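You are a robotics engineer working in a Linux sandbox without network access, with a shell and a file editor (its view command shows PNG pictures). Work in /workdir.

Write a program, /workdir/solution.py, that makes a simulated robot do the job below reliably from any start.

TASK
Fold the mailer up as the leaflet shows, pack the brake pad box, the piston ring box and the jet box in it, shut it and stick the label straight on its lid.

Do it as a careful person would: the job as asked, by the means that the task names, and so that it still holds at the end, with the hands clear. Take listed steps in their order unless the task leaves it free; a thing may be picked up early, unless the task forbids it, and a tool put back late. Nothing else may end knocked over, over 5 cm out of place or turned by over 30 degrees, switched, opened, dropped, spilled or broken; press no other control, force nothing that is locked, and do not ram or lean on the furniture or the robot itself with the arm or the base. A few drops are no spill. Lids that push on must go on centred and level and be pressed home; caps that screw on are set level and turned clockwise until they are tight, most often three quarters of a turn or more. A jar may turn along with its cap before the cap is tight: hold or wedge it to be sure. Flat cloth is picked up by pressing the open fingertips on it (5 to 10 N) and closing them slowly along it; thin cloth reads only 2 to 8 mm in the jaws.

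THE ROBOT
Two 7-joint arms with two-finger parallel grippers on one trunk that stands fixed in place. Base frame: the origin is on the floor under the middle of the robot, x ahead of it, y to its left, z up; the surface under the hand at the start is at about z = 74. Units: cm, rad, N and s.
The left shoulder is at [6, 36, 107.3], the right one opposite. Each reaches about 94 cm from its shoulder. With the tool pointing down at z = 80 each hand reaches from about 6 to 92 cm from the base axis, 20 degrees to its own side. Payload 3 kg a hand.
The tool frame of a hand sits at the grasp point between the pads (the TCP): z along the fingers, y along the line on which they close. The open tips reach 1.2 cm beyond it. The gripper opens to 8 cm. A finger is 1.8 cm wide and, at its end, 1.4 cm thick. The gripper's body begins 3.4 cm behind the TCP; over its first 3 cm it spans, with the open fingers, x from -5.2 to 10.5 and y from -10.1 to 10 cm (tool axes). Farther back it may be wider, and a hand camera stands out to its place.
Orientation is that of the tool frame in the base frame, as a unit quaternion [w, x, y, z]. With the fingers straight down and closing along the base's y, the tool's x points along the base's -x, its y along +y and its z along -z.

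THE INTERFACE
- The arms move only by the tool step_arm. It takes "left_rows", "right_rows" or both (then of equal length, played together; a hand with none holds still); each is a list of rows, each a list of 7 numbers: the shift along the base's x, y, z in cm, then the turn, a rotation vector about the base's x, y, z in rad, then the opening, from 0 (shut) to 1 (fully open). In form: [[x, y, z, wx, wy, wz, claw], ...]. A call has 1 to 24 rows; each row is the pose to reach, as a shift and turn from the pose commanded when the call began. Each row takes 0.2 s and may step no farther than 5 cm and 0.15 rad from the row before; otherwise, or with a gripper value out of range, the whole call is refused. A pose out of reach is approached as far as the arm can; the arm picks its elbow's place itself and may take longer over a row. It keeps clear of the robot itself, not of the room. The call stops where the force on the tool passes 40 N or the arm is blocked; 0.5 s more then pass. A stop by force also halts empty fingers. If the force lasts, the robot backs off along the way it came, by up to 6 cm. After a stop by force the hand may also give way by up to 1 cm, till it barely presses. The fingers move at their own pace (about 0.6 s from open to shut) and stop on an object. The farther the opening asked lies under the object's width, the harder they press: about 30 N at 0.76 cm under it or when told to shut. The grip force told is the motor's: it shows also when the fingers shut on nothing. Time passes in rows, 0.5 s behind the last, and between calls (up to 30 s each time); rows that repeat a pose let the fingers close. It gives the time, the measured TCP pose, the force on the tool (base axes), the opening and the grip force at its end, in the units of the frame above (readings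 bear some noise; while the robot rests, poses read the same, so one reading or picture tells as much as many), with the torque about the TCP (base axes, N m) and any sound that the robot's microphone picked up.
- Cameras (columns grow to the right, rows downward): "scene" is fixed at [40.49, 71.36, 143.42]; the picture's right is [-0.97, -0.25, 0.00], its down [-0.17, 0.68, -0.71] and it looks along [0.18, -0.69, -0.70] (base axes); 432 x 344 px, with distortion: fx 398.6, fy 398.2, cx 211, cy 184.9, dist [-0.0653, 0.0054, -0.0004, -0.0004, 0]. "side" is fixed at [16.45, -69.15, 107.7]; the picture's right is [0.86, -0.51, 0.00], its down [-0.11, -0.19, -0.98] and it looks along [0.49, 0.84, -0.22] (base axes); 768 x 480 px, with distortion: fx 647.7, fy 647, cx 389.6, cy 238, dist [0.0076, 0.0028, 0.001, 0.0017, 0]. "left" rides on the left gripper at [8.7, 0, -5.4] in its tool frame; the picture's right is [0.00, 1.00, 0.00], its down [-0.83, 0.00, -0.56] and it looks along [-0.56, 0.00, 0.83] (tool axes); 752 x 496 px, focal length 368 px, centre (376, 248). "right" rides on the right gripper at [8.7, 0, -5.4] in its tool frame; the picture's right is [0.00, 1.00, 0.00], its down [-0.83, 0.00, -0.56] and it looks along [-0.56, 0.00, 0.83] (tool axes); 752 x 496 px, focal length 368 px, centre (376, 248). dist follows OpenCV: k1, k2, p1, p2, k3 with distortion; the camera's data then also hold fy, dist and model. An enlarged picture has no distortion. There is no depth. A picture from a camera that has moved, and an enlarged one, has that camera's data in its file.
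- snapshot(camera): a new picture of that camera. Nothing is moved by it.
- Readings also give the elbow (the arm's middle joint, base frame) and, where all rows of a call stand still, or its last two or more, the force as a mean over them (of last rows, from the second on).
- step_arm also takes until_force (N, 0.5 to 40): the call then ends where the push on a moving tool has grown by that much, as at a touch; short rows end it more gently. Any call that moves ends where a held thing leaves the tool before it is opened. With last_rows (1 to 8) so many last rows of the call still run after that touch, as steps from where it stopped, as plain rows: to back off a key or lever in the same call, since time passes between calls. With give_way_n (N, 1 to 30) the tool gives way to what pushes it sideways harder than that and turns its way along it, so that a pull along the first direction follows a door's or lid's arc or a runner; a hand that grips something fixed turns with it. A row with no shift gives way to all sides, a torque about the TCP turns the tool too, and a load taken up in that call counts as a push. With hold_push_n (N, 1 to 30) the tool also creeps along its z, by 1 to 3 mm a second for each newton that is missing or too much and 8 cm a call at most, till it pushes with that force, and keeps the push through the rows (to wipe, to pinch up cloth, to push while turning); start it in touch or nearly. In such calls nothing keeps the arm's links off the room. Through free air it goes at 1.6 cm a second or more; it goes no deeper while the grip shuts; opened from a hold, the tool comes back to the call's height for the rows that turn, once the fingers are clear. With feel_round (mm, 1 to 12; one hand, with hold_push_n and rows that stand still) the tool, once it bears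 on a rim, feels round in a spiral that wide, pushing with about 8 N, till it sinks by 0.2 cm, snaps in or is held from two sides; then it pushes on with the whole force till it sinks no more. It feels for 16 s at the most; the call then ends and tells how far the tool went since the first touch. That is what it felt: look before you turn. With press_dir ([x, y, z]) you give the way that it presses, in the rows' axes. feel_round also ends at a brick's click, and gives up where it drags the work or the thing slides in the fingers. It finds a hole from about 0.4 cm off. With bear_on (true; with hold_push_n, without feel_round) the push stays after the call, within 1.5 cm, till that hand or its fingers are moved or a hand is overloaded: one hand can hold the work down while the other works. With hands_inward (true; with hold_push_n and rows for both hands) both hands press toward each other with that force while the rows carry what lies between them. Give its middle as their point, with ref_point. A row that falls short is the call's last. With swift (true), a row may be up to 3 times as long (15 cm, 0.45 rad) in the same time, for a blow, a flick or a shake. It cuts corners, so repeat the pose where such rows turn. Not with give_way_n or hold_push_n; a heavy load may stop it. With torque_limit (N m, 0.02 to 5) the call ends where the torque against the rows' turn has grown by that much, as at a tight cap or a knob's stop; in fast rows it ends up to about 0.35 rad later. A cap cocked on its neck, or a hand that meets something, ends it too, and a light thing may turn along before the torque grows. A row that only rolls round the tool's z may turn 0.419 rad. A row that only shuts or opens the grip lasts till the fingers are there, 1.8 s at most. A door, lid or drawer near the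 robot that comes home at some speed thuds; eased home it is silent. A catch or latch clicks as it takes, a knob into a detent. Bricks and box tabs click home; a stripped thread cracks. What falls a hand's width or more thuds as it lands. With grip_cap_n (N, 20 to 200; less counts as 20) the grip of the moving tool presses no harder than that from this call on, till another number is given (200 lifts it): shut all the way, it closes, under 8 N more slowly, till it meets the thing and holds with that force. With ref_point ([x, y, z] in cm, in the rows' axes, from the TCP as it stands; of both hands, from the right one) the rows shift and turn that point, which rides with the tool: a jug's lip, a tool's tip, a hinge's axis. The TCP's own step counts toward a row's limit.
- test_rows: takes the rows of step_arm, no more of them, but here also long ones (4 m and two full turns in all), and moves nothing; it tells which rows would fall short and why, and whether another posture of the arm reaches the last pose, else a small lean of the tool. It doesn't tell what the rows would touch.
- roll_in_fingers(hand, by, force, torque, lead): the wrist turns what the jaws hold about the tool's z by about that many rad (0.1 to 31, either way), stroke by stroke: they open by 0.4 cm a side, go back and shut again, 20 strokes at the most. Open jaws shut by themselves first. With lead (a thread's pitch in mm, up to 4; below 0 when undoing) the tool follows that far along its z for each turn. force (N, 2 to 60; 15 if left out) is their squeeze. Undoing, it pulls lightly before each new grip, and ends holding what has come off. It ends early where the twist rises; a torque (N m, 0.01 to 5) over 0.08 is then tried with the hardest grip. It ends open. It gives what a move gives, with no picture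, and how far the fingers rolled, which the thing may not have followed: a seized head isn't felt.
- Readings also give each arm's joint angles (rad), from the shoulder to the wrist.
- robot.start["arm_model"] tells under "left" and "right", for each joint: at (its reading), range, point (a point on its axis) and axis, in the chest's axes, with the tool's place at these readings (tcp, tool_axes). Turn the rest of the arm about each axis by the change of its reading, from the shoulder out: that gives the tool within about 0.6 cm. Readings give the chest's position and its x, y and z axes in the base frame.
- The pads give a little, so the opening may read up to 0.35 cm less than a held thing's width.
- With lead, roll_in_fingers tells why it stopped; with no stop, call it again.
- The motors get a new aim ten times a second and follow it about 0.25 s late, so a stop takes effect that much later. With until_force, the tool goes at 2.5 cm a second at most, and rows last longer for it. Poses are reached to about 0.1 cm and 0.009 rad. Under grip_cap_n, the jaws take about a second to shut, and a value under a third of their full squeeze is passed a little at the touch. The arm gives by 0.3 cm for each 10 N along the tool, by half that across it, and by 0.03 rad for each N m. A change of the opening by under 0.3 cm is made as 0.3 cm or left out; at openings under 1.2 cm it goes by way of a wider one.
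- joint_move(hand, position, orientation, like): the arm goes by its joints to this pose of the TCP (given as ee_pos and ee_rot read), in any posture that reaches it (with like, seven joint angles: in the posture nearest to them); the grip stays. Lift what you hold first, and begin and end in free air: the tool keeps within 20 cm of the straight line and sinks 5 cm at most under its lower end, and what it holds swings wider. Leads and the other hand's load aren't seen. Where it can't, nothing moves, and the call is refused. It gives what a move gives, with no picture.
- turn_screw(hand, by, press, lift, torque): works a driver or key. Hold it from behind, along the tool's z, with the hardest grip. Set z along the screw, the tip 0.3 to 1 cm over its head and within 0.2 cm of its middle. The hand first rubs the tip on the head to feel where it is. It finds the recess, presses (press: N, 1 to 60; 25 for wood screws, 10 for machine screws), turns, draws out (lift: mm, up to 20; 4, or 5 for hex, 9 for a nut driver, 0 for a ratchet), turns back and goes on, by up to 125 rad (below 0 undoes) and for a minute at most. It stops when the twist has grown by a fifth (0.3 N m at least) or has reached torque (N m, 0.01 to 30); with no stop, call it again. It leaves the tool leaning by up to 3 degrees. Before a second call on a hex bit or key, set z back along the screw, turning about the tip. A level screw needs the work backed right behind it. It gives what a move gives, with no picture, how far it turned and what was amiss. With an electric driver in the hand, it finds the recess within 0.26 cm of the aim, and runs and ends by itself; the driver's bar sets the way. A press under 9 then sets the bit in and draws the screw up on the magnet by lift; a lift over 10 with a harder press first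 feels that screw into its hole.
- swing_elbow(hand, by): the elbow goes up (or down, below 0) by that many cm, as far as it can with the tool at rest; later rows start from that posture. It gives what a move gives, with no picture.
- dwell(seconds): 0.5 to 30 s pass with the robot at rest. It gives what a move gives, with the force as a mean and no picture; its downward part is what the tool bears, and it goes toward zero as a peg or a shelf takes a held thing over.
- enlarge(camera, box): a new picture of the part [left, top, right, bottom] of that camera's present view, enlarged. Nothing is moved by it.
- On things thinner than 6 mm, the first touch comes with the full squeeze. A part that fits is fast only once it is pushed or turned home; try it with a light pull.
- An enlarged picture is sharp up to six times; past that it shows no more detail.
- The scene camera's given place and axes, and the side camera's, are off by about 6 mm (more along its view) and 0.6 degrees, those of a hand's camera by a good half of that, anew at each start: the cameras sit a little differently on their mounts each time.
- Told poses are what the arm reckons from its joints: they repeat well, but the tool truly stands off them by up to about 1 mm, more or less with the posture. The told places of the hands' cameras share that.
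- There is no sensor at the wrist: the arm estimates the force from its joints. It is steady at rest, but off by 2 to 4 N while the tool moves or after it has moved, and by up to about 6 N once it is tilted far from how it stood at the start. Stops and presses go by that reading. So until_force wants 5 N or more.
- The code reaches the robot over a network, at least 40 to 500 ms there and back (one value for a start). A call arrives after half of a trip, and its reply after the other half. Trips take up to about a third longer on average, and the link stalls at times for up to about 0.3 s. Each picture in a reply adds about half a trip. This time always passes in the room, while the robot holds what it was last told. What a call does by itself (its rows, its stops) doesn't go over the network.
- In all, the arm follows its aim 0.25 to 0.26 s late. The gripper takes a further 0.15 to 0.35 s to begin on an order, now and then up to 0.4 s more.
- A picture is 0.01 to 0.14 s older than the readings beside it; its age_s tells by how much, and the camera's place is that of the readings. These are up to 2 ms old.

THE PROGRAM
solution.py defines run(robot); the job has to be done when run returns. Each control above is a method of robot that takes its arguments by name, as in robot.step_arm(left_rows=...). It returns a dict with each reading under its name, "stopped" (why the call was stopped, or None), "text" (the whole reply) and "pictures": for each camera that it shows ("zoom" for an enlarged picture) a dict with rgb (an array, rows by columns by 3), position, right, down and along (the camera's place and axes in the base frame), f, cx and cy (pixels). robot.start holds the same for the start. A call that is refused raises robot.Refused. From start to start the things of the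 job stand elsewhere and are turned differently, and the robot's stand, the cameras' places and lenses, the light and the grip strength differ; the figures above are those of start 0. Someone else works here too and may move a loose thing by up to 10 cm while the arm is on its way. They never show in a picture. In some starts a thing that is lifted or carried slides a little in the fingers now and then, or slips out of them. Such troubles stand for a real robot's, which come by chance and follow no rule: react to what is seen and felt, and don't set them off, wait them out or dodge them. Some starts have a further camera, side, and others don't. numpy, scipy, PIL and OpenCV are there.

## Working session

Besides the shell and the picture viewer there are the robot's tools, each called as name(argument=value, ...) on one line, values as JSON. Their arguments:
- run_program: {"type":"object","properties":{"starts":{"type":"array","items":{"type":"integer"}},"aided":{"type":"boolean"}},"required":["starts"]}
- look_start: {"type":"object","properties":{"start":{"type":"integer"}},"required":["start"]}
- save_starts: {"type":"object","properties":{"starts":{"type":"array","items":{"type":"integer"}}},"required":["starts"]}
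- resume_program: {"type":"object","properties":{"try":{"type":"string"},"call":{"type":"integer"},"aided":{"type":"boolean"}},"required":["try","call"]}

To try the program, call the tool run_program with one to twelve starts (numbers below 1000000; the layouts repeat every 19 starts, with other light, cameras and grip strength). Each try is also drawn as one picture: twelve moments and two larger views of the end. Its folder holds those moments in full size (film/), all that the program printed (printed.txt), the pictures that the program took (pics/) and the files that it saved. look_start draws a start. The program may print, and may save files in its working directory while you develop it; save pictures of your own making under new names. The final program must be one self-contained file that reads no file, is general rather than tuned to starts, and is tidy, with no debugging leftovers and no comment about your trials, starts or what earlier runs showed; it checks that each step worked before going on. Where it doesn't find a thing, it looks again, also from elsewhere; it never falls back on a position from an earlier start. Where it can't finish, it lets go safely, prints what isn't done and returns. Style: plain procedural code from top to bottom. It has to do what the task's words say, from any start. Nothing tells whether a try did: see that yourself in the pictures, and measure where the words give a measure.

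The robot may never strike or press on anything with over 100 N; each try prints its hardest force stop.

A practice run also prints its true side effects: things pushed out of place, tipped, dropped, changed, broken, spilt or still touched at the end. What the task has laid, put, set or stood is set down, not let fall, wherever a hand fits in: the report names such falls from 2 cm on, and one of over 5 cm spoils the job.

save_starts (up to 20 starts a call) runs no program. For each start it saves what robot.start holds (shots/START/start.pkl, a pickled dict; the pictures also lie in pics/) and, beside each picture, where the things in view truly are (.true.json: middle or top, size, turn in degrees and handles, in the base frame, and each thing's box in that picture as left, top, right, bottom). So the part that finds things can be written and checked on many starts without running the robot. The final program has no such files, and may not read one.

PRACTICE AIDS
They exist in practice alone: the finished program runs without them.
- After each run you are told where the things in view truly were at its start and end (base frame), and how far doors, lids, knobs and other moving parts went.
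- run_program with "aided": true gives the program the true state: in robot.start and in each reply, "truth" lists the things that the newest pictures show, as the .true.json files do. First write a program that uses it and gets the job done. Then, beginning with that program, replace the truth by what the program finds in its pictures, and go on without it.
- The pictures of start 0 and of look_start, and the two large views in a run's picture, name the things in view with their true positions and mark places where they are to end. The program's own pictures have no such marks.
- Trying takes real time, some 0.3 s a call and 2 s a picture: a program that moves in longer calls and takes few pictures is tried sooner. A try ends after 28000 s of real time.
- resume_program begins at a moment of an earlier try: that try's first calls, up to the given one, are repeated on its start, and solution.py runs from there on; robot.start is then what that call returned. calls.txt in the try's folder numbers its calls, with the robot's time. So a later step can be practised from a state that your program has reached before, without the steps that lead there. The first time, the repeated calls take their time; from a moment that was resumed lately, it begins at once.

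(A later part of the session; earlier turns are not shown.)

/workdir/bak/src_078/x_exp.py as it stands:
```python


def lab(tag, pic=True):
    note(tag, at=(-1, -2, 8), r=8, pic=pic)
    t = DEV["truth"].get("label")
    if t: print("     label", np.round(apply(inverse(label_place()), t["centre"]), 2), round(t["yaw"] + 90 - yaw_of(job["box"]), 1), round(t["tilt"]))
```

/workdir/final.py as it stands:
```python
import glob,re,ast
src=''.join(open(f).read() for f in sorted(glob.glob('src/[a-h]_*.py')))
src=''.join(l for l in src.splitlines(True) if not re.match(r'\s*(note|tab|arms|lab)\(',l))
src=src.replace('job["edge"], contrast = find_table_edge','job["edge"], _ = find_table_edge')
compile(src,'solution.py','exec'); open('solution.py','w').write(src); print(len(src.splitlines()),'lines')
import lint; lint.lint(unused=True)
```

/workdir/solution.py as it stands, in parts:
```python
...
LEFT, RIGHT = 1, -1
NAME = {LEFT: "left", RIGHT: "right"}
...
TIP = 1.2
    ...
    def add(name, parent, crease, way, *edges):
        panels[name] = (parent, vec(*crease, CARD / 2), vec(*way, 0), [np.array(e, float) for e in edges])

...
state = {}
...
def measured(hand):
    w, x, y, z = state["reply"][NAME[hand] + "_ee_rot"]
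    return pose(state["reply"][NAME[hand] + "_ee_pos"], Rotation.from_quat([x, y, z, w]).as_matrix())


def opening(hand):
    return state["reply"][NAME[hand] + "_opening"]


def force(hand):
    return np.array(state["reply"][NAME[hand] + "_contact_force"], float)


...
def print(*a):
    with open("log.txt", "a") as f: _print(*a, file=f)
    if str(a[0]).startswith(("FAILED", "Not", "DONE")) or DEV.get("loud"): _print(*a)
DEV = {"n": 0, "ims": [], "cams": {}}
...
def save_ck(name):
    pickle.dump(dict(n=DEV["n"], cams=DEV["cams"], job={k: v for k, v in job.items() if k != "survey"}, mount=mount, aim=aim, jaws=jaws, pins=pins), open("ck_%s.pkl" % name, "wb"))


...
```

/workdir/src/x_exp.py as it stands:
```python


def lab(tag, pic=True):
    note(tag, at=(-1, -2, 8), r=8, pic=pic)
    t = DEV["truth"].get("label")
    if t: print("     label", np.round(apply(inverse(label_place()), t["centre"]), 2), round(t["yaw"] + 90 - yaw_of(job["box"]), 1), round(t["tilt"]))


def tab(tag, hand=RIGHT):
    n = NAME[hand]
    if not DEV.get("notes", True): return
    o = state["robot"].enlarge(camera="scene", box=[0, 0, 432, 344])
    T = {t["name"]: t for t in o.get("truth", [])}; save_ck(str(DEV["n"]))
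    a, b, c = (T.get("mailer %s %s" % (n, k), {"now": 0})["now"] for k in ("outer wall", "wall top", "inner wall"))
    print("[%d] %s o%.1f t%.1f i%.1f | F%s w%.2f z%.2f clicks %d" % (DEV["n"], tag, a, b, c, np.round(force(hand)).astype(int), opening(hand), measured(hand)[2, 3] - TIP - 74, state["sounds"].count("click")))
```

run_program(starts=[21,46,53,39,23,25,26,49], aided=true)

```text
start 21: the program crashed; ended at 479 s after 208 calls; force stops 1, the hardest at 40 N; side effects: parcel back is still touched; parcel left dust is still touched; parcel left back ear is still touched; parcel right side is still touched; parcel right inner is still touched; picture: runs/079_start21/film.png
truly, at the start (base frame, cm): mailer middle [42.6, 0.1, 74.1], turned -99.0 degrees; brake pad box middle [62.2, 26.0, 74.9], turned -91.0 degrees; mailer inside top [43.0, 0.0, 74.3], turned -99.0 degrees; piston ring box middle [72.3, 24.8, 74.8], turned -158.0 degrees; jet box middle [70.1, 15.6, 74.8], turned -112.0 degrees; label middle [63.6, -29.5, 81.5], turned -84.0 degrees; mailer right lid wing middle [59.7, -14.3, 74.1], turned to 0.0 degrees (shut 90.0, open 0.0); label feeder middle [67.6, -29.1, 77.7], turned -84.0 degrees; mailer right back ear middle [50.0, -13.6, 74.1], turned to 0.0 degrees (shut 90.0, open 0.0); mailer lid middle [61.6, -3.1, 74.1], turned to -0.0 degrees (shut 90.0, open 0.0); mailer left inner wall middle [46.0, 20.9, 74.1], turned to 0.0 degrees (shut 90.0, open 0.0); mailer back wall middle [52.2, -1.5, 74.1], turned to -0.0 degrees (shut 90.0, open 0.0); mailer left wall top middle [45.4, 17.1, 74.1], turned to 0.0 degrees (shut 90.0, open 0.0); mailer tuck flap middle [70.6, -4.5, 74.1], turned to -0.0 degrees (shut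 90.0, open 0.0); mailer right outer wall middle [40.4, -13.2, 74.1], turned to 0.0 degrees (shut 90.0, open 0.0); mailer left outer wall middle [44.7, 13.3, 74.1], turned to 0.0 degrees (shut 90.0, open 0.0)
truly, at the end (base frame, cm): mailer middle [38.3, -0.6, 74.2], turned -88.0 degrees; brake pad box middle [62.2, 26.0, 74.9], turned -91.0 degrees; mailer inside top [38.7, -0.6, 74.3], turned -88.0 degrees; piston ring box middle [72.3, 24.8, 74.8], turned -158.0 degrees; jet box middle [70.1, 15.6, 74.8], turned -112.0 degrees; label middle [63.6, -29.5, 81.5], turned -84.0 degrees; mailer right inner wall middle [38.7, -9.8, 78.0], turned to 110.1 degrees (shut 90.0, open 0.0); mailer right outer wall middle [38.7, -10.4, 77.7], turned to 90.0 degrees (shut 90.0, open 0.0); mailer left back ear middle [43.9, 6.4, 77.6], turned to 172.0 degrees (shut 90.0, open 0.0); mailer right wall top middle [38.7, -10.1, 81.4], turned to 70.0 degrees (shut 90.0, open 0.0); mailer right front ear middle [35.1, -10.2, 77.8], turned to 89.6 degrees (shut 90.0, open 0.0); mailer right back ear middle [42.2, -9.9, 77.6], turned to 89.6 degrees (shut 90.0, open 0.0); mailer back wall middle [44.5, -0.3, 77.7], turned to 88.8 degrees (shut 90.0, open 0.0); mailer left outer wall middle [37.8, 12.8, 74.2], turned to 0.3 degrees (shut 90.0, open 0.0); mailer left front ear middle [34.3, 8.2, 77.7], turned to 102.2 degrees (shut 90.0, open 0.0); mailer left lid wing middle [45.4, 11.1, 87.1], turned to -7.1 degrees (shut 90.0, open 0.0)
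truly, parts that move: mailer right lid wing turns from 90 (shut) to 0 (open) degrees: 0 at the start, -5.2 to 0.2 on the way, -0.7 at the end; mailer right back ear turns from 90 (shut) to 0 (open) degrees: 0 at the start, 0 to 172 on the way, 89.6 at the end; mailer lid turns from 90 (shut) to 0 (open) degrees: -0 at the start, -7.8 to 2.8 on the way, -7.8 at the end; mailer left inner wall turns from 90 (shut) to 0 (open) degrees: 0 at the start, 0 to 0.5 on the way, 0.3 at the end; mailer back wall turns from 90 (shut) to 0 (open) degrees: -0 at the start, -0 to 133 on the way, 88.8 at the end; mailer left wall top turns from 90 (shut) to 0 (open) degrees: 0 at the start, -0.3 to 0.6 on the way, 0.6 at the end; mailer tuck flap turns from 90 (shut) to 0 (open) degrees: -0 at the start, -0 to 0.1 on the way, 0 at the end; mailer right outer wall turns from 90 (shut) to 0 (open) degrees: 0 at the start, -0.6 to 90.5 on the way, 90 at the end
Traceback (most recent call last):
  File "solution.py", line 1835, in run
    try: eval(name if "(" in name else name + "()")
         ~~~~^^^^^^^^^^^^^^^^^^^^^^^^^^^^^^^^^^^^^^
  File "<string>", line 1, in <module>
  File "solution.py", line 1111, in roll_side_wall
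    lock_side_wall(hand)
    ~~~~~~~~~~~~~~^^^^^^
  File "solution.py", line 1136, in lock_side_wall
    rock_wall(hand)
    ~~~~~~~~~^^^^^^
  File "solution.py", line 1124, in rock_wall
    tab("closed", hand)
    ^^^
NameError: name 'tab' is not defined. Did you mean: 'lab'?

start 46: the program crashed; ended at 489 s after 215 calls; force stops 1, the hardest at 40 N; side effects: parcel back is still touched; parcel left dust is still touched; parcel left back ear is still touched; parcel right side is still touched; parcel right inner is still touched; picture: runs/079_start46/film.png
truly, at the start (base frame, cm): mailer middle [45.6, -2.4, 74.1], turned -100.0 degrees; brake pad box middle [70.9, 18.4, 74.9], turned -85.0 degrees; mailer inside top [45.9, -2.5, 74.3], turned -100.0 degrees; piston ring box middle [78.8, 4.7, 74.8], turned 106.0 degrees; jet box middle [85.4, 19.1, 74.8], turned -116.0 degrees; label middle [68.5, -32.8, 81.5], turned -121.0 degrees; mailer left inner wall middle [49.2, 18.4, 74.1], turned to 0.0 degrees (shut 90.0, open 0.0); mailer left wall top middle [48.5, 14.6, 74.1], turned to 0.0 degrees (shut 90.0, open 0.0); mailer left outer wall middle [47.9, 10.8, 74.1], turned to 0.0 degrees (shut 90.0, open 0.0); mailer right back ear middle [52.9, -16.1, 74.1], turned to 0.0 degrees (shut 90.0, open 0.0); mailer right inner wall middle [41.9, -23.2, 74.1], turned to 0.0 degrees (shut 90.0, open 0.0); label feeder middle [72.0, -34.8, 77.7], turned -121.0 degrees; mailer left back ear middle [57.1, 8.0, 74.1], turned to 0.0 degrees (shut 90.0, open 0.0); mailer right wall top middle [42.6, -19.4, 74.1], turned to 0.0 degrees (shut 90.0, open 0.0); mailer right lid wing middle [62.6, -16.9, 74.1], turned to 0.0 degrees (shut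 90.0, open 0.0); mailer left front ear middle [38.2, 11.3, 74.1], turned to -0.0 degrees (shut 90.0, open 0.0)
truly, at the end (base frame, cm): mailer middle [43.0, -2.9, 74.2], turned -89.0 degrees; brake pad box middle [70.9, 18.4, 74.9], turned -85.0 degrees; mailer inside top [43.4, -2.8, 74.3], turned -89.0 degrees; piston ring box middle [78.8, 4.7, 74.8], turned 106.0 degrees; jet box middle [85.4, 19.1, 74.8], turned -116.0 degrees; label middle [68.5, -32.8, 81.5], turned -121.0 degrees; mailer right inner wall middle [43.3, -11.8, 78.0], turned to 106.2 degrees (shut 90.0, open 0.0); mailer right outer wall middle [43.3, -12.7, 77.8], turned to 89.7 degrees (shut 90.0, open 0.0); mailer left back ear middle [48.8, 4.0, 77.6], turned to 172.0 degrees (shut 90.0, open 0.0); mailer right wall top middle [43.3, -12.4, 81.4], turned to 69.9 degrees (shut 90.0, open 0.0); mailer right front ear middle [39.7, -12.4, 77.8], turned to 89.5 degrees (shut 90.0, open 0.0); mailer right back ear middle [46.8, -12.3, 77.7], turned to 89.5 degrees (shut 90.0, open 0.0); mailer back wall middle [49.4, -2.7, 77.7], turned to 87.5 degrees (shut 90.0, open 0.0); mailer left outer wall middle [42.7, 10.5, 74.2], turned to 0.4 degrees (shut 90.0, open 0.0); mailer left front ear middle [39.2, 6.0, 77.7], turned to 102.2 degrees (shut 90.0, open 0.0); mailer left lid wing middle [50.5, 8.7, 87.1], turned to -5.9 degrees (shut 90.0, open 0.0)
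truly, parts that move: mailer left inner wall turns from 90 (shut) to 0 (open) degrees: 0 at the start, 0 to 0.3 on the way, 0.2 at the end; mailer left wall top turns from 90 (shut) to 0 (open) degrees: 0 at the start, -0.3 to 1.1 on the way, 1.1 at the end; mailer left outer wall turns from 90 (shut) to 0 (open) degrees: 0 at the start, -0.1 to 4.1 on the way, 0.4 at the end; mailer right back ear turns from 90 (shut) to 0 (open) degrees: 0 at the start, 0 to 172 on the way, 89.5 at the end; mailer right inner wall turns from 90 (shut) to 0 (open) degrees: 0 at the start, 0 to 106.2 on the way, 106.2 at the end; mailer left back ear turns from 90 (shut) to 0 (open) degrees: 0 at the start, 0 to 172 on the way, 172 at the end; mailer right wall top turns from 90 (shut) to 0 (open) degrees: 0 at the start, -0.3 to 98.7 on the way, 69.9 at the end; mailer right lid wing turns from 90 (shut) to 0 (open) degrees: 0 at the start, -4.5 to 0.1 on the way, -0.9 at the end
Traceback (most recent call last):
  File "solution.py", line 1835, in run
    try: eval(name if "(" in name else name + "()")
         ~~~~^^^^^^^^^^^^^^^^^^^^^^^^^^^^^^^^^^^^^^
  File "<string>", line 1, in <module>
  File "solution.py", line 1111, in roll_side_wall
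    lock_side_wall(hand)
    ~~~~~~~~~~~~~~^^^^^^
  File "solution.py", line 1136, in lock_side_wall
    rock_wall(hand)
    ~~~~~~~~~^^^^^^
  File "solution.py", line 1124, in rock_wall
    tab("closed", hand)
    ^^^
NameError: name 'tab' is not defined. Did you mean: 'lab'?

start 53: the program crashed; ended at 477 s after 207 calls; force stops 0; side effects: parcel back is still touched; parcel left dust is still touched; parcel left back ear is still touched; parcel right side is still touched; parcel right inner is still touched; picture: runs/079_start53/film.png
truly, at the start (base frame, cm): mailer middle [43.2, 6.8, 74.1], turned -109.0 degrees; brake pad box middle [60.4, 23.3, 74.9], turned -96.0 degrees; mailer inside top [43.6, 6.7, 74.3], turned -109.0 degrees; piston ring box middle [70.8, 23.2, 74.8], turned -87.0 degrees; jet box middle [82.4, 29.2, 74.8], turned 73.0 degrees; label middle [60.0, -25.7, 81.5], turned -76.0 degrees; mailer left wall top middle [48.7, 23.2, 74.1], turned to 0.0 degrees (shut 90.0, open 0.0); mailer left inner wall middle [50.0, 26.8, 74.1], turned to 0.0 degrees (shut 90.0, open 0.0); mailer left outer wall middle [47.5, 19.5, 74.1], turned to 0.0 degrees (shut 90.0, open 0.0); mailer left front ear middle [38.1, 21.5, 74.1], turned to -0.0 degrees (shut 90.0, open 0.0); mailer left back ear middle [56.2, 15.3, 74.1], turned to 0.0 degrees (shut 90.0, open 0.0); label feeder middle [63.9, -24.7, 77.7], turned -76.0 degrees; mailer front wall middle [34.0, 9.9, 74.1], turned to 0.0 degrees (shut 90.0, open 0.0); mailer right lid wing middle [57.8, -10.2, 74.1], turned to 0.0 degrees (shut 90.0, open 0.0); mailer back wall middle [52.4, 3.7, 74.1], turned to -0.0 degrees (shut 90.0, open 0.0); mailer left lid wing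 middle [65.1, 11.4, 74.1], turned to 0.0 degrees (shut 90.0, open 0.0)
truly, at the end (base frame, cm): mailer middle [38.3, 6.1, 74.2], turned -87.0 degrees; brake pad box middle [60.4, 23.3, 74.9], turned -96.0 degrees; mailer inside top [38.7, 6.2, 74.3], turned -87.0 degrees; piston ring box middle [70.8, 23.2, 74.8], turned -87.0 degrees; jet box middle [82.4, 29.2, 74.8], turned 73.0 degrees; label middle [60.0, -25.7, 81.5], turned -76.0 degrees; mailer right inner wall middle [38.7, -3.0, 78.0], turned to 109.5 degrees (shut 90.0, open 0.0); mailer right outer wall middle [38.7, -3.7, 77.7], turned to 89.9 degrees (shut 90.0, open 0.0); mailer left back ear middle [43.8, 13.1, 77.6], turned to 172.0 degrees (shut 90.0, open 0.0); mailer right wall top middle [38.7, -3.4, 81.4], turned to 69.3 degrees (shut 90.0, open 0.0); mailer right front ear middle [35.1, -3.5, 77.7], turned to 89.6 degrees (shut 90.0, open 0.0); mailer right back ear middle [42.2, -3.2, 77.6], turned to 89.6 degrees (shut 90.0, open 0.0); mailer left outer wall middle [37.7, 19.5, 74.2], turned to 0.4 degrees (shut 90.0, open 0.0); mailer back wall middle [44.5, 6.4, 77.7], turned to 88.6 degrees (shut 90.0, open 0.0); mailer left front ear middle [34.2, 15.0, 77.7], turned to 100.0 degrees (shut 90.0, open 0.0); mailer left lid wing middle [45.4, 17.8, 87.1], turned to -7.4 degrees (shut 90.0, open 0.0)
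truly, parts that move: mailer left wall top turns from 90 (shut) to 0 (open) degrees: 0 at the start, -0.3 to 0.9 on the way, 0.9 at the end; mailer left inner wall turns from 90 (shut) to 0 (open) degrees: 0 at the start, 0 to 0.4 on the way, 0.3 at the end; mailer left outer wall turns from 90 (shut) to 0 (open) degrees: 0 at the start, -0.4 to 4.5 on the way, 0.4 at the end; mailer left front ear turns from 90 (shut) to 0 (open) degrees: -0 at the start, -41 to 172 on the way, 100 at the end; mailer left back ear turns from 90 (shut) to 0 (open) degrees: 0 at the start, 0 to 172 on the way, 172 at the end; mailer front wall turns from 90 (shut) to 0 (open) degrees: 0 at the start, -34.3 to 151.4 on the way, 86.1 at the end; mailer right lid wing turns from 90 (shut) to 0 (open) degrees: 0 at the start, -5.8 to 0.3 on the way, -0.7 at the end; mailer back wall turns from 90 (shut) to 0 (open) degrees: -0 at the start, -0 to 133.1 on the way, 88.6 at the end
Traceback (most recent call last):
  File "solution.py", line 1835, in run
    try: eval(name if "(" in name else name + "()")
         ~~~~^^^^^^^^^^^^^^^^^^^^^^^^^^^^^^^^^^^^^^
  File "<string>", line 1, in <module>
  File "solution.py", line 1111, in roll_side_wall
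    lock_side_wall(hand)
    ~~~~~~~~~~~~~~^^^^^^
  File "solution.py", line 1136, in lock_side_wall
    rock_wall(hand)
    ~~~~~~~~~^^^^^^
  File "solution.py", line 1124, in rock_wall
    tab("closed", hand)
    ^^^
NameError: name 'tab' is not defined. Did you mean: 'lab'?

start 39: the program crashed; ended at 505 s after 208 calls; force stops 0; side effects: parcel back is still touched; parcel left dust is still touched; parcel left back ear is still touched; parcel right side is still touched; parcel right inner is still touched; picture: runs/079_start39/film.png
truly, at the start (base frame, cm): mailer middle [47.1, -10.3, 74.1], turned -109.0 degrees; brake pad box middle [66.4, 17.9, 74.9], turned 38.0 degrees; mailer inside top [47.5, -10.5, 74.3], turned -109.0 degrees; piston ring box middle [81.3, 20.3, 74.8], turned -135.0 degrees; jet box middle [65.6, 5.8, 74.8], turned -105.0 degrees; label middle [64.3, -38.9, 81.5], turned -89.0 degrees; mailer left inner wall middle [54.0, 9.6, 74.1], turned to 0.0 degrees (shut 90.0, open 0.0); mailer left wall top middle [52.8, 6.0, 74.1], turned to 0.0 degrees (shut 90.0, open 0.0); mailer right back ear middle [52.2, -25.1, 74.1], turned to 0.0 degrees (shut 90.0, open 0.0); mailer left outer wall middle [51.5, 2.3, 74.1], turned to 0.0 degrees (shut 90.0, open 0.0); mailer right outer wall middle [42.8, -23.0, 74.1], turned to 0.0 degrees (shut 90.0, open 0.0); mailer back wall middle [56.3, -13.5, 74.1], turned to -0.0 degrees (shut 90.0, open 0.0); mailer right lid wing middle [61.7, -27.4, 74.1], turned to 0.0 degrees (shut 90.0, open 0.0); mailer right wall top middle [41.5, -26.7, 74.1], turned to 0.0 degrees (shut 90.0, open 0.0); mailer left front ear middle [42.1, 4.4, 74.1], turned to -0.0 degrees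 (shut 90.0, open 0.0); mailer left back ear middle [60.2, -1.9, 74.1], turned to 0.0 degrees (shut 90.0, open 0.0)
truly, at the end (base frame, cm): mailer middle [43.9, -7.6, 74.2], turned -87.0 degrees; brake pad box middle [66.4, 17.9, 74.9], turned 38.0 degrees; mailer inside top [44.3, -7.5, 74.3], turned -87.0 degrees; piston ring box middle [81.3, 20.3, 74.8], turned -135.0 degrees; jet box middle [65.6, 5.8, 74.8], turned -105.0 degrees; label middle [64.3, -38.9, 81.5], turned -89.0 degrees; mailer right inner wall middle [44.3, -16.7, 78.0], turned to 108.1 degrees (shut 90.0, open 0.0); mailer right outer wall middle [44.3, -17.4, 77.8], turned to 89.9 degrees (shut 90.0, open 0.0); mailer left back ear middle [49.4, -0.5, 77.6], turned to 172.0 degrees (shut 90.0, open 0.0); mailer right wall top middle [44.3, -17.0, 81.4], turned to 71.9 degrees (shut 90.0, open 0.0); mailer right front ear middle [40.7, -17.2, 77.8], turned to 89.6 degrees (shut 90.0, open 0.0); mailer right back ear middle [47.8, -16.9, 77.7], turned to 89.6 degrees (shut 90.0, open 0.0); mailer back wall middle [50.1, -7.3, 77.8], turned to 88.2 degrees (shut 90.0, open 0.0); mailer left outer wall middle [43.3, 5.8, 74.2], turned to 0.5 degrees (shut 90.0, open 0.0); mailer left front ear middle [39.8, 1.2, 77.7], turned to 100.9 degrees (shut 90.0, open 0.0); mailer left lid wing middle [51.0, 4.2, 87.1], turned to -6.4 degrees (shut 90.0, open 0.0)
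truly, parts that move: mailer left inner wall turns from 90 (shut) to 0 (open) degrees: 0 at the start, 0 to 0.3 on the way, 0.2 at the end; mailer left wall top turns from 90 (shut) to 0 (open) degrees: 0 at the start, -0.3 to 0.9 on the way, 0.9 at the end; mailer right back ear turns from 90 (shut) to 0 (open) degrees: 0 at the start, 0 to 172 on the way, 89.6 at the end; mailer left outer wall turns from 90 (shut) to 0 (open) degrees: 0 at the start, -0.3 to 4.5 on the way, 0.5 at the end; mailer right outer wall turns from 90 (shut) to 0 (open) degrees: 0 at the start, -0.1 to 90.5 on the way, 89.9 at the end; mailer back wall turns from 90 (shut) to 0 (open) degrees: -0 at the start, -0 to 133 on the way, 88.2 at the end; mailer right lid wing turns from 90 (shut) to 0 (open) degrees: 0 at the start, -5.1 to 0.1 on the way, -0.8 at the end; mailer right wall top turns from 90 (shut) to 0 (open) degrees: 0 at the start, -0.3 to 98.4 on the way, 71.9 at the end
Traceback (most recent call last):
  File "solution.py", line 1835, in run
    try: eval(name if "(" in name else name + "()")
         ~~~~^^^^^^^^^^^^^^^^^^^^^^^^^^^^^^^^^^^^^^
  File "<string>", line 1, in <module>
  File "solution.py", line 1111, in roll_side_wall
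    lock_side_wall(hand)
    ~~~~~~~~~~~~~~^^^^^^
  File "solution.py", line 1136, in lock_side_wall
    rock_wall(hand)
    ~~~~~~~~~^^^^^^
  File "solution.py", line 1124, in rock_wall
    tab("closed", hand)
    ^^^
NameError: name 'tab' is not defined. Did you mean: 'lab'?

start 23: the program crashed; ended at 475 s after 213 calls; force stops 0; side effects: parcel back is still touched; parcel left dust is still touched; parcel left back ear is still touched; parcel right side is still touched; parcel right inner is still touched; picture: runs/079_start23/film.png
truly, at the start (base frame, cm): mailer middle [45.8, 4.1, 74.1], turned -92.0 degrees; brake pad box middle [60.4, 34.5, 74.9], turned -105.0 degrees; mailer inside top [46.2, 4.1, 74.3], turned -92.0 degrees; piston ring box middle [71.7, 23.6, 74.8], turned 62.0 degrees; jet box middle [59.4, 24.1, 74.8], turned -101.0 degrees; label middle [63.5, -21.7, 81.5], turned -92.0 degrees; mailer right back ear middle [55.0, -8.5, 74.1], turned to 0.0 degrees (shut 90.0, open 0.0); mailer right wall top middle [45.3, -13.2, 74.1], turned to 0.0 degrees (shut 90.0, open 0.0); mailer right outer wall middle [45.4, -9.3, 74.1], turned to 0.0 degrees (shut 90.0, open 0.0); mailer right inner wall middle [45.1, -17.0, 74.1], turned to 0.0 degrees (shut 90.0, open 0.0); label feeder middle [67.6, -21.9, 77.7], turned -92.0 degrees; mailer right lid wing middle [64.7, -7.9, 74.1], turned to 0.0 degrees (shut 90.0, open 0.0); mailer right front ear middle [35.8, -7.9, 74.1], turned to -0.0 degrees (shut 90.0, open 0.0); mailer back wall middle [55.5, 3.8, 74.1], turned to -0.0 degrees (shut 90.0, open 0.0); mailer lid middle [65.0, 3.5, 74.1], turned to -0.0 degrees (shut 90.0, open 0.0); mailer left inner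 wall middle [46.5, 25.2, 74.1], turned to 0.0 degrees (shut 90.0, open 0.0)
truly, at the end (base frame, cm): mailer middle [38.7, 3.5, 74.2], turned -86.0 degrees; brake pad box middle [60.4, 34.5, 74.9], turned -105.0 degrees; mailer inside top [39.1, 3.5, 74.3], turned -86.0 degrees; piston ring box middle [71.7, 23.6, 74.8], turned 62.0 degrees; jet box middle [59.4, 24.1, 74.8], turned -101.0 degrees; label middle [63.5, -21.7, 81.5], turned -92.0 degrees; mailer right inner wall middle [39.4, -5.5, 78.0], turned to 106.9 degrees (shut 90.0, open 0.0); mailer right outer wall middle [39.4, -6.3, 77.8], turned to 89.7 degrees (shut 90.0, open 0.0); mailer left back ear middle [44.1, 10.6, 77.6], turned to 172.0 degrees (shut 90.0, open 0.0); mailer right wall top middle [39.4, -6.0, 81.4], turned to 69.6 degrees (shut 90.0, open 0.0); mailer right back ear middle [42.9, -5.8, 77.7], turned to 89.6 degrees (shut 90.0, open 0.0); mailer right front ear middle [35.8, -6.3, 77.8], turned to 89.6 degrees (shut 90.0, open 0.0); mailer left outer wall middle [37.8, 16.8, 74.2], turned to 0.5 degrees (shut 90.0, open 0.0); mailer back wall middle [45.0, 3.9, 77.7], turned to 88.4 degrees (shut 90.0, open 0.0); mailer left front ear middle [34.5, 12.1, 77.7], turned to 102.5 degrees (shut 90.0, open 0.0); mailer left lid wing middle [45.5, 15.3, 87.1], turned to -7.0 degrees (shut 90.0, open 0.0)
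truly, parts that move: mailer right back ear turns from 90 (shut) to 0 (open) degrees: 0 at the start, 0 to 172 on the way, 89.6 at the end; mailer right wall top turns from 90 (shut) to 0 (open) degrees: 0 at the start, -0.3 to 98.9 on the way, 69.6 at the end; mailer right outer wall turns from 90 (shut) to 0 (open) degrees: 0 at the start, -0.6 to 90.4 on the way, 89.7 at the end; mailer right inner wall turns from 90 (shut) to 0 (open) degrees: 0 at the start, 0 to 106.9 on the way, 106.9 at the end; mailer right lid wing turns from 90 (shut) to 0 (open) degrees: 0 at the start, -4.9 to 0.1 on the way, -0.9 at the end; mailer right front ear turns from 90 (shut) to 0 (open) degrees: -0 at the start, -47.1 to 172 on the way, 89.6 at the end; mailer back wall turns from 90 (shut) to 0 (open) degrees: -0 at the start, -0 to 133.4 on the way, 88.4 at the end; mailer lid turns from 90 (shut) to 0 (open) degrees: -0 at the start, -7.4 to 2.4 on the way, -7.4 at the end
Traceback (most recent call last):
  File "solution.py", line 1835, in run
    try: eval(name if "(" in name else name + "()")
         ~~~~^^^^^^^^^^^^^^^^^^^^^^^^^^^^^^^^^^^^^^
  File "<string>", line 1, in <module>
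  File "solution.py", line 1111, in roll_side_wall
    lock_side_wall(hand)
    ~~~~~~~~~~~~~~^^^^^^
  File "solution.py", line 1136, in lock_side_wall
    rock_wall(hand)
    ~~~~~~~~~^^^^^^
  File "solution.py", line 1124, in rock_wall
    tab("closed", hand)
    ^^^
NameError: name 'tab' is not defined. Did you mean: 'lab'?

start 25: the program crashed; ended at 475 s after 216 calls; force stops 1, the hardest at 40 N; side effects: parcel back is still touched; parcel left dust is still touched; parcel left back ear is still touched; parcel right side is still touched; parcel right inner is still touched; picture: runs/079_start25/film.png
truly, at the start (base frame, cm): mailer middle [48.4, 0.9, 74.1], turned -102.0 degrees; brake pad box middle [62.2, 22.8, 74.9], turned 179.0 degrees; mailer inside top [48.8, 0.9, 74.3], turned -102.0 degrees; piston ring box middle [72.0, 20.1, 74.8], turned 33.0 degrees; jet box middle [76.2, 30.4, 74.8], turned -9.0 degrees; label middle [59.6, -23.3, 81.5], turned -120.0 degrees; mailer left inner wall middle [52.7, 21.6, 74.1], turned to 0.0 degrees (shut 90.0, open 0.0); label feeder middle [63.1, -25.3, 77.7], turned -120.0 degrees; mailer left wall top middle [51.9, 17.9, 74.1], turned to 0.0 degrees (shut 90.0, open 0.0); mailer right lid wing middle [65.0, -14.1, 74.1], turned to 0.0 degrees (shut 90.0, open 0.0); mailer left outer wall middle [51.1, 14.1, 74.1], turned to 0.0 degrees (shut 90.0, open 0.0); mailer right back ear middle [55.3, -13.0, 74.1], turned to 0.0 degrees (shut 90.0, open 0.0); mailer left front ear middle [41.5, 14.9, 74.1], turned to -0.0 degrees (shut 90.0, open 0.0); mailer lid middle [67.2, -2.9, 74.1], turned to -0.0 degrees (shut 90.0, open 0.0); mailer back wall middle [57.9, -1.0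, 74.1], turned to -0.0 degrees (shut 90.0, open 0.0); mailer tuck flap middle [76.2, -4.8, 74.1], turned to -0.0 degrees (shut 90.0, open 0.0)
truly, at the end (base frame, cm): mailer middle [38.7, 7.6, 74.2], turned -87.0 degrees; brake pad box middle [62.2, 22.8, 74.9], turned 179.0 degrees; mailer inside top [39.1, 7.6, 74.3], turned -87.0 degrees; piston ring box middle [72.0, 20.1, 74.8], turned 33.0 degrees; jet box middle [76.2, 30.4, 74.8], turned -9.0 degrees; label middle [59.6, -23.3, 81.5], turned -120.0 degrees; mailer right inner wall middle [39.3, -1.6, 78.0], turned to 106.5 degrees (shut 90.0, open 0.0); mailer right outer wall middle [39.3, -2.2, 77.8], turned to 89.9 degrees (shut 90.0, open 0.0); mailer left back ear middle [44.2, 14.7, 77.6], turned to 172.0 degrees (shut 90.0, open 0.0); mailer right wall top middle [39.3, -1.9, 81.4], turned to 73.7 degrees (shut 90.0, open 0.0); mailer right front ear middle [35.7, -2.1, 77.7], turned to 89.6 degrees (shut 90.0, open 0.0); mailer right back ear middle [42.7, -1.7, 77.7], turned to 89.6 degrees (shut 90.0, open 0.0); mailer back wall middle [45.0, 8.0, 77.7], turned to 88.7 degrees (shut 90.0, open 0.0); mailer left outer wall middle [38.0, 21.0, 74.2], turned to 0.4 degrees (shut 90.0, open 0.0); mailer left front ear middle [34.6, 16.4, 77.7], turned to 100.5 degrees (shut 90.0, open 0.0); mailer left lid wing middle [45.7, 19.4, 87.1], turned to -7.4 degrees (shut 90.0, open 0.0)
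truly, parts that move: mailer left inner wall turns from 90 (shut) to 0 (open) degrees: 0 at the start, 0 to 0.4 on the way, 0.3 at the end; mailer left wall top turns from 90 (shut) to 0 (open) degrees: 0 at the start, -0.3 to 1 on the way, 1 at the end; mailer right lid wing turns from 90 (shut) to 0 (open) degrees: 0 at the start, -5.7 to 0.1 on the way, -0.7 at the end; mailer left outer wall turns from 90 (shut) to 0 (open) degrees: 0 at the start, -0.2 to 4.2 on the way, 0.4 at the end; mailer right back ear turns from 90 (shut) to 0 (open) degrees: 0 at the start, 0 to 172 on the way, 89.6 at the end; mailer left front ear turns from 90 (shut) to 0 (open) degrees: -0 at the start, -47.1 to 172 on the way, 100.5 at the end; mailer lid turns from 90 (shut) to 0 (open) degrees: -0 at the start, -8 to 2.7 on the way, -8 at the end; mailer back wall turns from 90 (shut) to 0 (open) degrees: -0 at the start, -0 to 133 on the way, 88.7 at the end
Traceback (most recent call last):
  File "solution.py", line 1835, in run
    try: eval(name if "(" in name else name + "()")
         ~~~~^^^^^^^^^^^^^^^^^^^^^^^^^^^^^^^^^^^^^^
  File "<string>", line 1, in <module>
  File "solution.py", line 1111, in roll_side_wall
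    lock_side_wall(hand)
    ~~~~~~~~~~~~~~^^^^^^
  File "solution.py", line 1136, in lock_side_wall
    rock_wall(hand)
    ~~~~~~~~~^^^^^^
  File "solution.py", line 1124, in rock_wall
    tab("closed", hand)
    ^^^
NameError: name 'tab' is not defined. Did you mean: 'lab'?

start 26: the program crashed; ended at 477 s after 211 calls; force stops 0; side effects: parcel back is still touched; parcel left dust is still touched; parcel left back ear is still touched; parcel right side is still touched; parcel right inner is still touched; picture: runs/079_start26/film.png
truly, at the start (base frame, cm): mailer middle [51.0, 3.2, 74.1], turned -100.0 degrees; brake pad box middle [71.4, 26.2, 74.9], turned 83.0 degrees; mailer inside top [51.4, 3.2, 74.3], turned -100.0 degrees; piston ring box middle [83.5, 27.6, 74.8], turned -4.0 degrees; jet box middle [71.8, 19.0, 74.8], turned -95.0 degrees; label middle [73.2, -24.6, 81.5], turned -99.0 degrees; mailer right inner wall middle [47.5, -17.6, 74.1], turned to 0.0 degrees (shut 90.0, open 0.0); mailer right back ear middle [58.4, -10.4, 74.1], turned to 0.0 degrees (shut 90.0, open 0.0); mailer right wall top middle [48.1, -13.8, 74.1], turned to 0.0 degrees (shut 90.0, open 0.0); mailer right outer wall middle [48.7, -10.0, 74.1], turned to 0.0 degrees (shut 90.0, open 0.0); mailer left wall top middle [53.9, 20.3, 74.1], turned to 0.0 degrees (shut 90.0, open 0.0); mailer left front ear middle [43.6, 16.9, 74.1], turned to -0.0 degrees (shut 90.0, open 0.0); mailer left inner wall middle [54.5, 24.0, 74.1], turned to 0.0 degrees (shut 90.0, open 0.0); mailer left outer wall middle [53.2, 16.4, 74.1], turned to 0.0 degrees (shut 90.0, open 0.0); mailer right lid wing middle [68.1, -11.2, 74.1], turned to 0.0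 degrees (shut 90.0, open 0.0); label feeder middle [77.2, -25.2, 77.7], turned -99.0 degrees
truly, at the end (base frame, cm): mailer middle [48.3, 2.9, 74.2], turned -87.0 degrees; brake pad box middle [71.4, 26.2, 74.9], turned 83.0 degrees; mailer inside top [48.7, 2.9, 74.3], turned -87.0 degrees; piston ring box middle [83.5, 27.6, 74.8], turned -4.0 degrees; jet box middle [71.8, 19.0, 74.8], turned -95.0 degrees; label middle [73.2, -24.6, 81.5], turned -99.0 degrees; mailer right inner wall middle [48.8, -6.3, 78.0], turned to 107.1 degrees (shut 90.0, open 0.0); mailer right outer wall middle [48.8, -6.9, 77.7], turned to 89.9 degrees (shut 90.0, open 0.0); mailer left back ear middle [53.8, 10.0, 77.6], turned to 172.0 degrees (shut 90.0, open 0.0); mailer right wall top middle [48.8, -6.6, 81.4], turned to 73.0 degrees (shut 90.0, open 0.0); mailer right front ear middle [45.2, -6.8, 77.7], turned to 89.6 degrees (shut 90.0, open 0.0); mailer right back ear middle [52.3, -6.4, 77.7], turned to 89.6 degrees (shut 90.0, open 0.0); mailer back wall middle [54.6, 3.3, 77.7], turned to 87.8 degrees (shut 90.0, open 0.0); mailer left outer wall middle [47.5, 16.3, 74.2], turned to 0.4 degrees (shut 90.0, open 0.0); mailer left front ear middle [44.1, 11.6, 77.7], turned to 102.5 degrees (shut 90.0, open 0.0); mailer left lid wing middle [55.3, 14.7, 87.1], turned to -6.5 degrees (shut 90.0, open 0.0)
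truly, parts that move: mailer right inner wall turns from 90 (shut) to 0 (open) degrees: 0 at the start, 0 to 107.2 on the way, 107.1 at the end; mailer right back ear turns from 90 (shut) to 0 (open) degrees: 0 at the start, 0 to 172 on the way, 89.6 at the end; mailer right wall top turns from 90 (shut) to 0 (open) degrees: 0 at the start, -0.3 to 98.3 on the way, 73 at the end; mailer right outer wall turns from 90 (shut) to 0 (open) degrees: 0 at the start, -0.1 to 90.5 on the way, 89.9 at the end; mailer left wall top turns from 90 (shut) to 0 (open) degrees: 0 at the start, -0.3 to 0.9 on the way, 0.9 at the end; mailer left front ear turns from 90 (shut) to 0 (open) degrees: -0 at the start, -44.1 to 172 on the way, 102.5 at the end; mailer left inner wall turns from 90 (shut) to 0 (open) degrees: 0 at the start, 0 to 0.4 on the way, 0.3 at the end; mailer left outer wall turns from 90 (shut) to 0 (open) degrees: 0 at the start, -0.3 to 4.5 on the way, 0.4 at the end
Traceback (most recent call last):
  File "solution.py", line 1835, in run
    try: eval(name if "(" in name else name + "()")
         ~~~~^^^^^^^^^^^^^^^^^^^^^^^^^^^^^^^^^^^^^^
  File "<string>", line 1, in <module>
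  File "solution.py", line 1111, in roll_side_wall
    lock_side_wall(hand)
    ~~~~~~~~~~~~~~^^^^^^
  File "solution.py", line 1136, in lock_side_wall
    rock_wall(hand)
    ~~~~~~~~~^^^^^^
  File "solution.py", line 1124, in rock_wall
    tab("closed", hand)
    ^^^
NameError: name 'tab' is not defined. Did you mean: 'lab'?

start 49: the program crashed; ended at 557 s after 228 calls; force stops 1, the hardest at 40 N; side effects: parcel back is still touched; parcel left dust is still touched; parcel left back ear is still touched; parcel right side is still touched; parcel right inner is still touched; picture: runs/079_start49/film.png
truly, at the start (base frame, cm): mailer middle [41.0, 7.0, 74.1], turned -99.0 degrees; brake pad box middle [53.4, 37.1, 74.9], turned 31.0 degrees; mailer inside top [41.4, 7.0, 74.3], turned -99.0 degrees; piston ring box middle [64.4, 39.6, 74.8], turned 86.0 degrees; jet box middle [67.1, 29.5, 74.8], turned 60.0 degrees; label middle [53.5, -20.8, 81.5], turned -75.0 degrees; mailer left inner wall middle [44.3, 27.9, 74.1], turned to 0.0 degrees (shut 90.0, open 0.0); mailer left wall top middle [43.7, 24.1, 74.1], turned to 0.0 degrees (shut 90.0, open 0.0); mailer left outer wall middle [43.1, 20.3, 74.1], turned to 0.0 degrees (shut 90.0, open 0.0); mailer leaflet middle [82.6, 12.0, 88.5], turned -90.0 degrees; mailer left front ear middle [33.5, 20.6, 74.1], turned to -0.0 degrees (shut 90.0, open 0.0); mailer tuck flap middle [69.1, 2.5, 74.1], turned to -0.0 degrees (shut 90.0, open 0.0); mailer right lid wing middle [58.2, -7.2, 74.1], turned to 0.0 degrees (shut 90.0, open 0.0); mailer lid middle [60.0, 4.0, 74.1], turned to -0.0 degrees (shut 90.0, open 0.0); mailer left back ear middle [52.4, 17.6, 74.1],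 turned to 0.0 degrees (shut 90.0, open 0.0); label feeder middle [57.5, -19.7, 77.7], turned -75.0 degrees
truly, at the end (base frame, cm): mailer middle [33.3, 13.5, 74.2], turned -87.0 degrees; brake pad box middle [53.4, 37.1, 74.9], turned 31.0 degrees; mailer inside top [33.7, 13.6, 74.3], turned -87.0 degrees; piston ring box middle [64.4, 39.6, 74.8], turned 86.0 degrees; jet box middle [67.1, 29.5, 74.8], turned 60.0 degrees; label middle [53.5, -20.8, 81.5], turned -75.0 degrees; mailer right inner wall middle [33.7, 4.4, 78.0], turned to 108.9 degrees (shut 90.0, open 0.0); mailer right outer wall middle [33.8, 3.7, 77.8], turned to 89.9 degrees (shut 90.0, open 0.0); mailer left back ear middle [38.8, 20.6, 77.6], turned to 172.0 degrees (shut 90.0, open 0.0); mailer right wall top middle [33.7, 4.1, 81.4], turned to 71.2 degrees (shut 90.0, open 0.0); mailer right front ear middle [30.2, 3.9, 77.8], turned to 89.6 degrees (shut 90.0, open 0.0); mailer right back ear middle [37.2, 4.2, 77.7], turned to 89.6 degrees (shut 90.0, open 0.0); mailer left outer wall middle [32.6, 26.9, 74.2], turned to 0.4 degrees (shut 90.0, open 0.0); mailer back wall middle [39.5, 13.9, 77.7], turned to 88.2 degrees (shut 90.0, open 0.0); mailer left front ear middle [29.2, 22.3, 77.7], turned to 101.7 degrees (shut 90.0, open 0.0); mailer left lid wing middle [40.3, 25.3, 87.1], turned to -6.7 degrees (shut 90.0, open 0.0)
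truly, parts that move: mailer left inner wall turns from 90 (shut) to 0 (open) degrees: 0 at the start, 0 to 0.4 on the way, 0.3 at the end; mailer left wall top turns from 90 (shut) to 0 (open) degrees: 0 at the start, -0.3 to 0.9 on the way, 0.9 at the end; mailer left outer wall turns from 90 (shut) to 0 (open) degrees: 0 at the start, -0.5 to 4.2 on the way, 0.4 at the end; mailer left front ear turns from 90 (shut) to 0 (open) degrees: -0 at the start, -40.1 to 172 on the way, 101.7 at the end; mailer tuck flap turns from 90 (shut) to 0 (open) degrees: -0 at the start, -0.1 to 0.1 on the way, -0.1 at the end; mailer right lid wing turns from 90 (shut) to 0 (open) degrees: 0 at the start, -3 to 0.2 on the way, -1.1 at the end; mailer lid turns from 90 (shut) to 0 (open) degrees: -0 at the start, -7.2 to 2.9 on the way, -7.2 at the end; mailer left back ear turns from 90 (shut) to 0 (open) degrees: 0 at the start, -3.8 to 172 on the way, 172 at the end
Traceback (most recent call last):
  File "solution.py", line 1835, in run
    try: eval(name if "(" in name else name + "()")
         ~~~~^^^^^^^^^^^^^^^^^^^^^^^^^^^^^^^^^^^^^^
  File "<string>", line 1, in <module>
  File "solution.py", line 1111, in roll_side_wall
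    lock_side_wall(hand)
    ~~~~~~~~~~~~~~^^^^^^
  File "solution.py", line 1136, in lock_side_wall
    rock_wall(hand)
    ~~~~~~~~~^^^^^^
  File "solution.py", line 1124, in rock_wall
    tab("closed", hand)
    ^^^
NameError: name 'tab' is not defined. Did you mean: 'lab'?
```

```bash
cd /workdir && cat >> src/x_exp.py <<'E'


def tab(tag, hand=RIGHT):
    n = NAME[hand]
    if not DEV.get("notes", True): return
    o = state["robot"].enlarge(camera="scene", box=[0, 0, 432, 344])
    T = {t["name"]: t for t in o.get("truth", [])}; save_ck(str(DEV["n"]))
    a, b, c = (T.get("mailer %s %s" % (n, k), {"now": 0})["now"] for k in ("outer wall", "wall top", "inner wall"))
    print("[%d] %s o%.1f t%.1f i%.1f | F%s w%.2f z%.2f clicks %d" % (DEV["n"], tag, a, b, c, np.round(force(hand)).astype(int), opening(hand), measured(hand)[2, 3] - TIP - 74, state["sounds"].count("click")))
E
cat > lint.py <<'E'
import symtable,builtins,sys,ast
def lint(path='solution.py',unused=False):
    src=open(path).read(); top=symtable.symtable(src,path,'exec')
    defined={s.get_name() for s in top.get_symbols() if s.is_assigned() or s.is_imported() or s.is_namespace()}|set(dir(builtins))
    used=set()
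    def walk(t):
        for s in t.get_symbols():
            if s.is_referenced() and (t is top or s.is_global()): used.add(s.get_name())
        for c in t.get_children(): walk(c)
    walk(top)
    bad=used-defined
    assert not bad,bad
    if unused: print('unused:',sorted(defined-used-set(dir(builtins))))
E
echo 'import lint; lint.lint()' >> build.py; echo 'import lint; lint.lint(unused=True)' >> final.py; python3 final.py && python3 build.py ".." && echo built
```

```text
1720 lines
unused: ['INNER_WALL', 'WALL_TOP', 'force', 'run']
built
```

```bash
cd /workdir && ls && wc -l src/* solution.py && head -c 1500 build.py
```

```text
bak
build.py
chk.py
conf.py
dry.py
e1.py
ed.py
final.py
geo.py
jl.py
kin.py
lay.pkl
lg.sh
lib0.py
lint.py
load.py
mont.py
ortho.py
pics
runs
shots
solution.py
src
start0
summ.py
t_box.py
t_chk.py
t_col.py
t_draw.py
t_flip.py
t_lab.py
t_lay.py
t_leaf.py
t_leaf2.py
t_leaf3.py
t_left.py
t_mail.py
t_pack.py
t_place.py
t_room.py
t_shift.py
t_shut.py
t_vis.py
v
vis0.py
   168 src/a_geom.py
   172 src/b_vision.py
   119 src/b_vision2.py
   159 src/c_motion.py
   558 src/d_fold.py
   245 src/e_pack.py
   156 src/f_shut.py
   108 src/g_label.py
    74 src/h_run.py
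    15 src/x_exp.py
    85 src/z_dev.py
  1863 solution.py
  3722 total
import sys,glob,pickle,base64,zlib
# usage: build.py "stage1;stage2" [try ck] [opts]
ALL='survey;locate_label;drag_to_edge;take_front_wall;crease_back_wall;fold_front_ears;fold_back_ears;raise_side_wall(RIGHT);roll_side_wall(RIGHT);let_go_of_wall(RIGHT);hold_front_wall(RIGHT);release_back_wall(LEFT);slide_back;raise_side_wall(LEFT);roll_side_wall(LEFT);let_go_of_wall(LEFT);make_room;let_go_of_front_wall(RIGHT);pack;move_mailer_in;fold_wings;fold_flap(LEFT);release_wing(RIGHT);lower_lid(LEFT);push_lid_down(LEFT);go_park(LEFT);take_label;look_into_mailer(LEFT);go_park( LEFT);lay_label;press_label;check_label'.split(';')
def expand(t):
    if '..' not in t: return [t]
    a,b=t.split('..'); return ALL[ALL.index(a) if a else 0:ALL.index(b)+1 if b else None]
stages=[x for t in sys.argv[1].split(';') for x in expand(t)]; res=''; opts='{}'
rest=sys.argv[2:]
if rest and rest[-1].startswith('{'): opts=rest.pop()
if rest:
    raw=open(f'runs/{rest[0]}/ck_{rest[1]}.pkl','rb').read(); res=base64.b64encode(zlib.compress(raw)).decode(); print('resume',rest[0],'call',pickle.loads(raw)['n'])
src=''.join(open(f).read() for f in sorted(glob.glob('src/[a-x]_*.py')))+open('src/z_dev.py').read()
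src+=f'\nSTAGES={stages!r}\nRESUME={res!r}\nOPTS={opts}\n'
compile(src,'solution.py','exec'); open('solution.py','w').write(src)
import lint; lint.lint()
```

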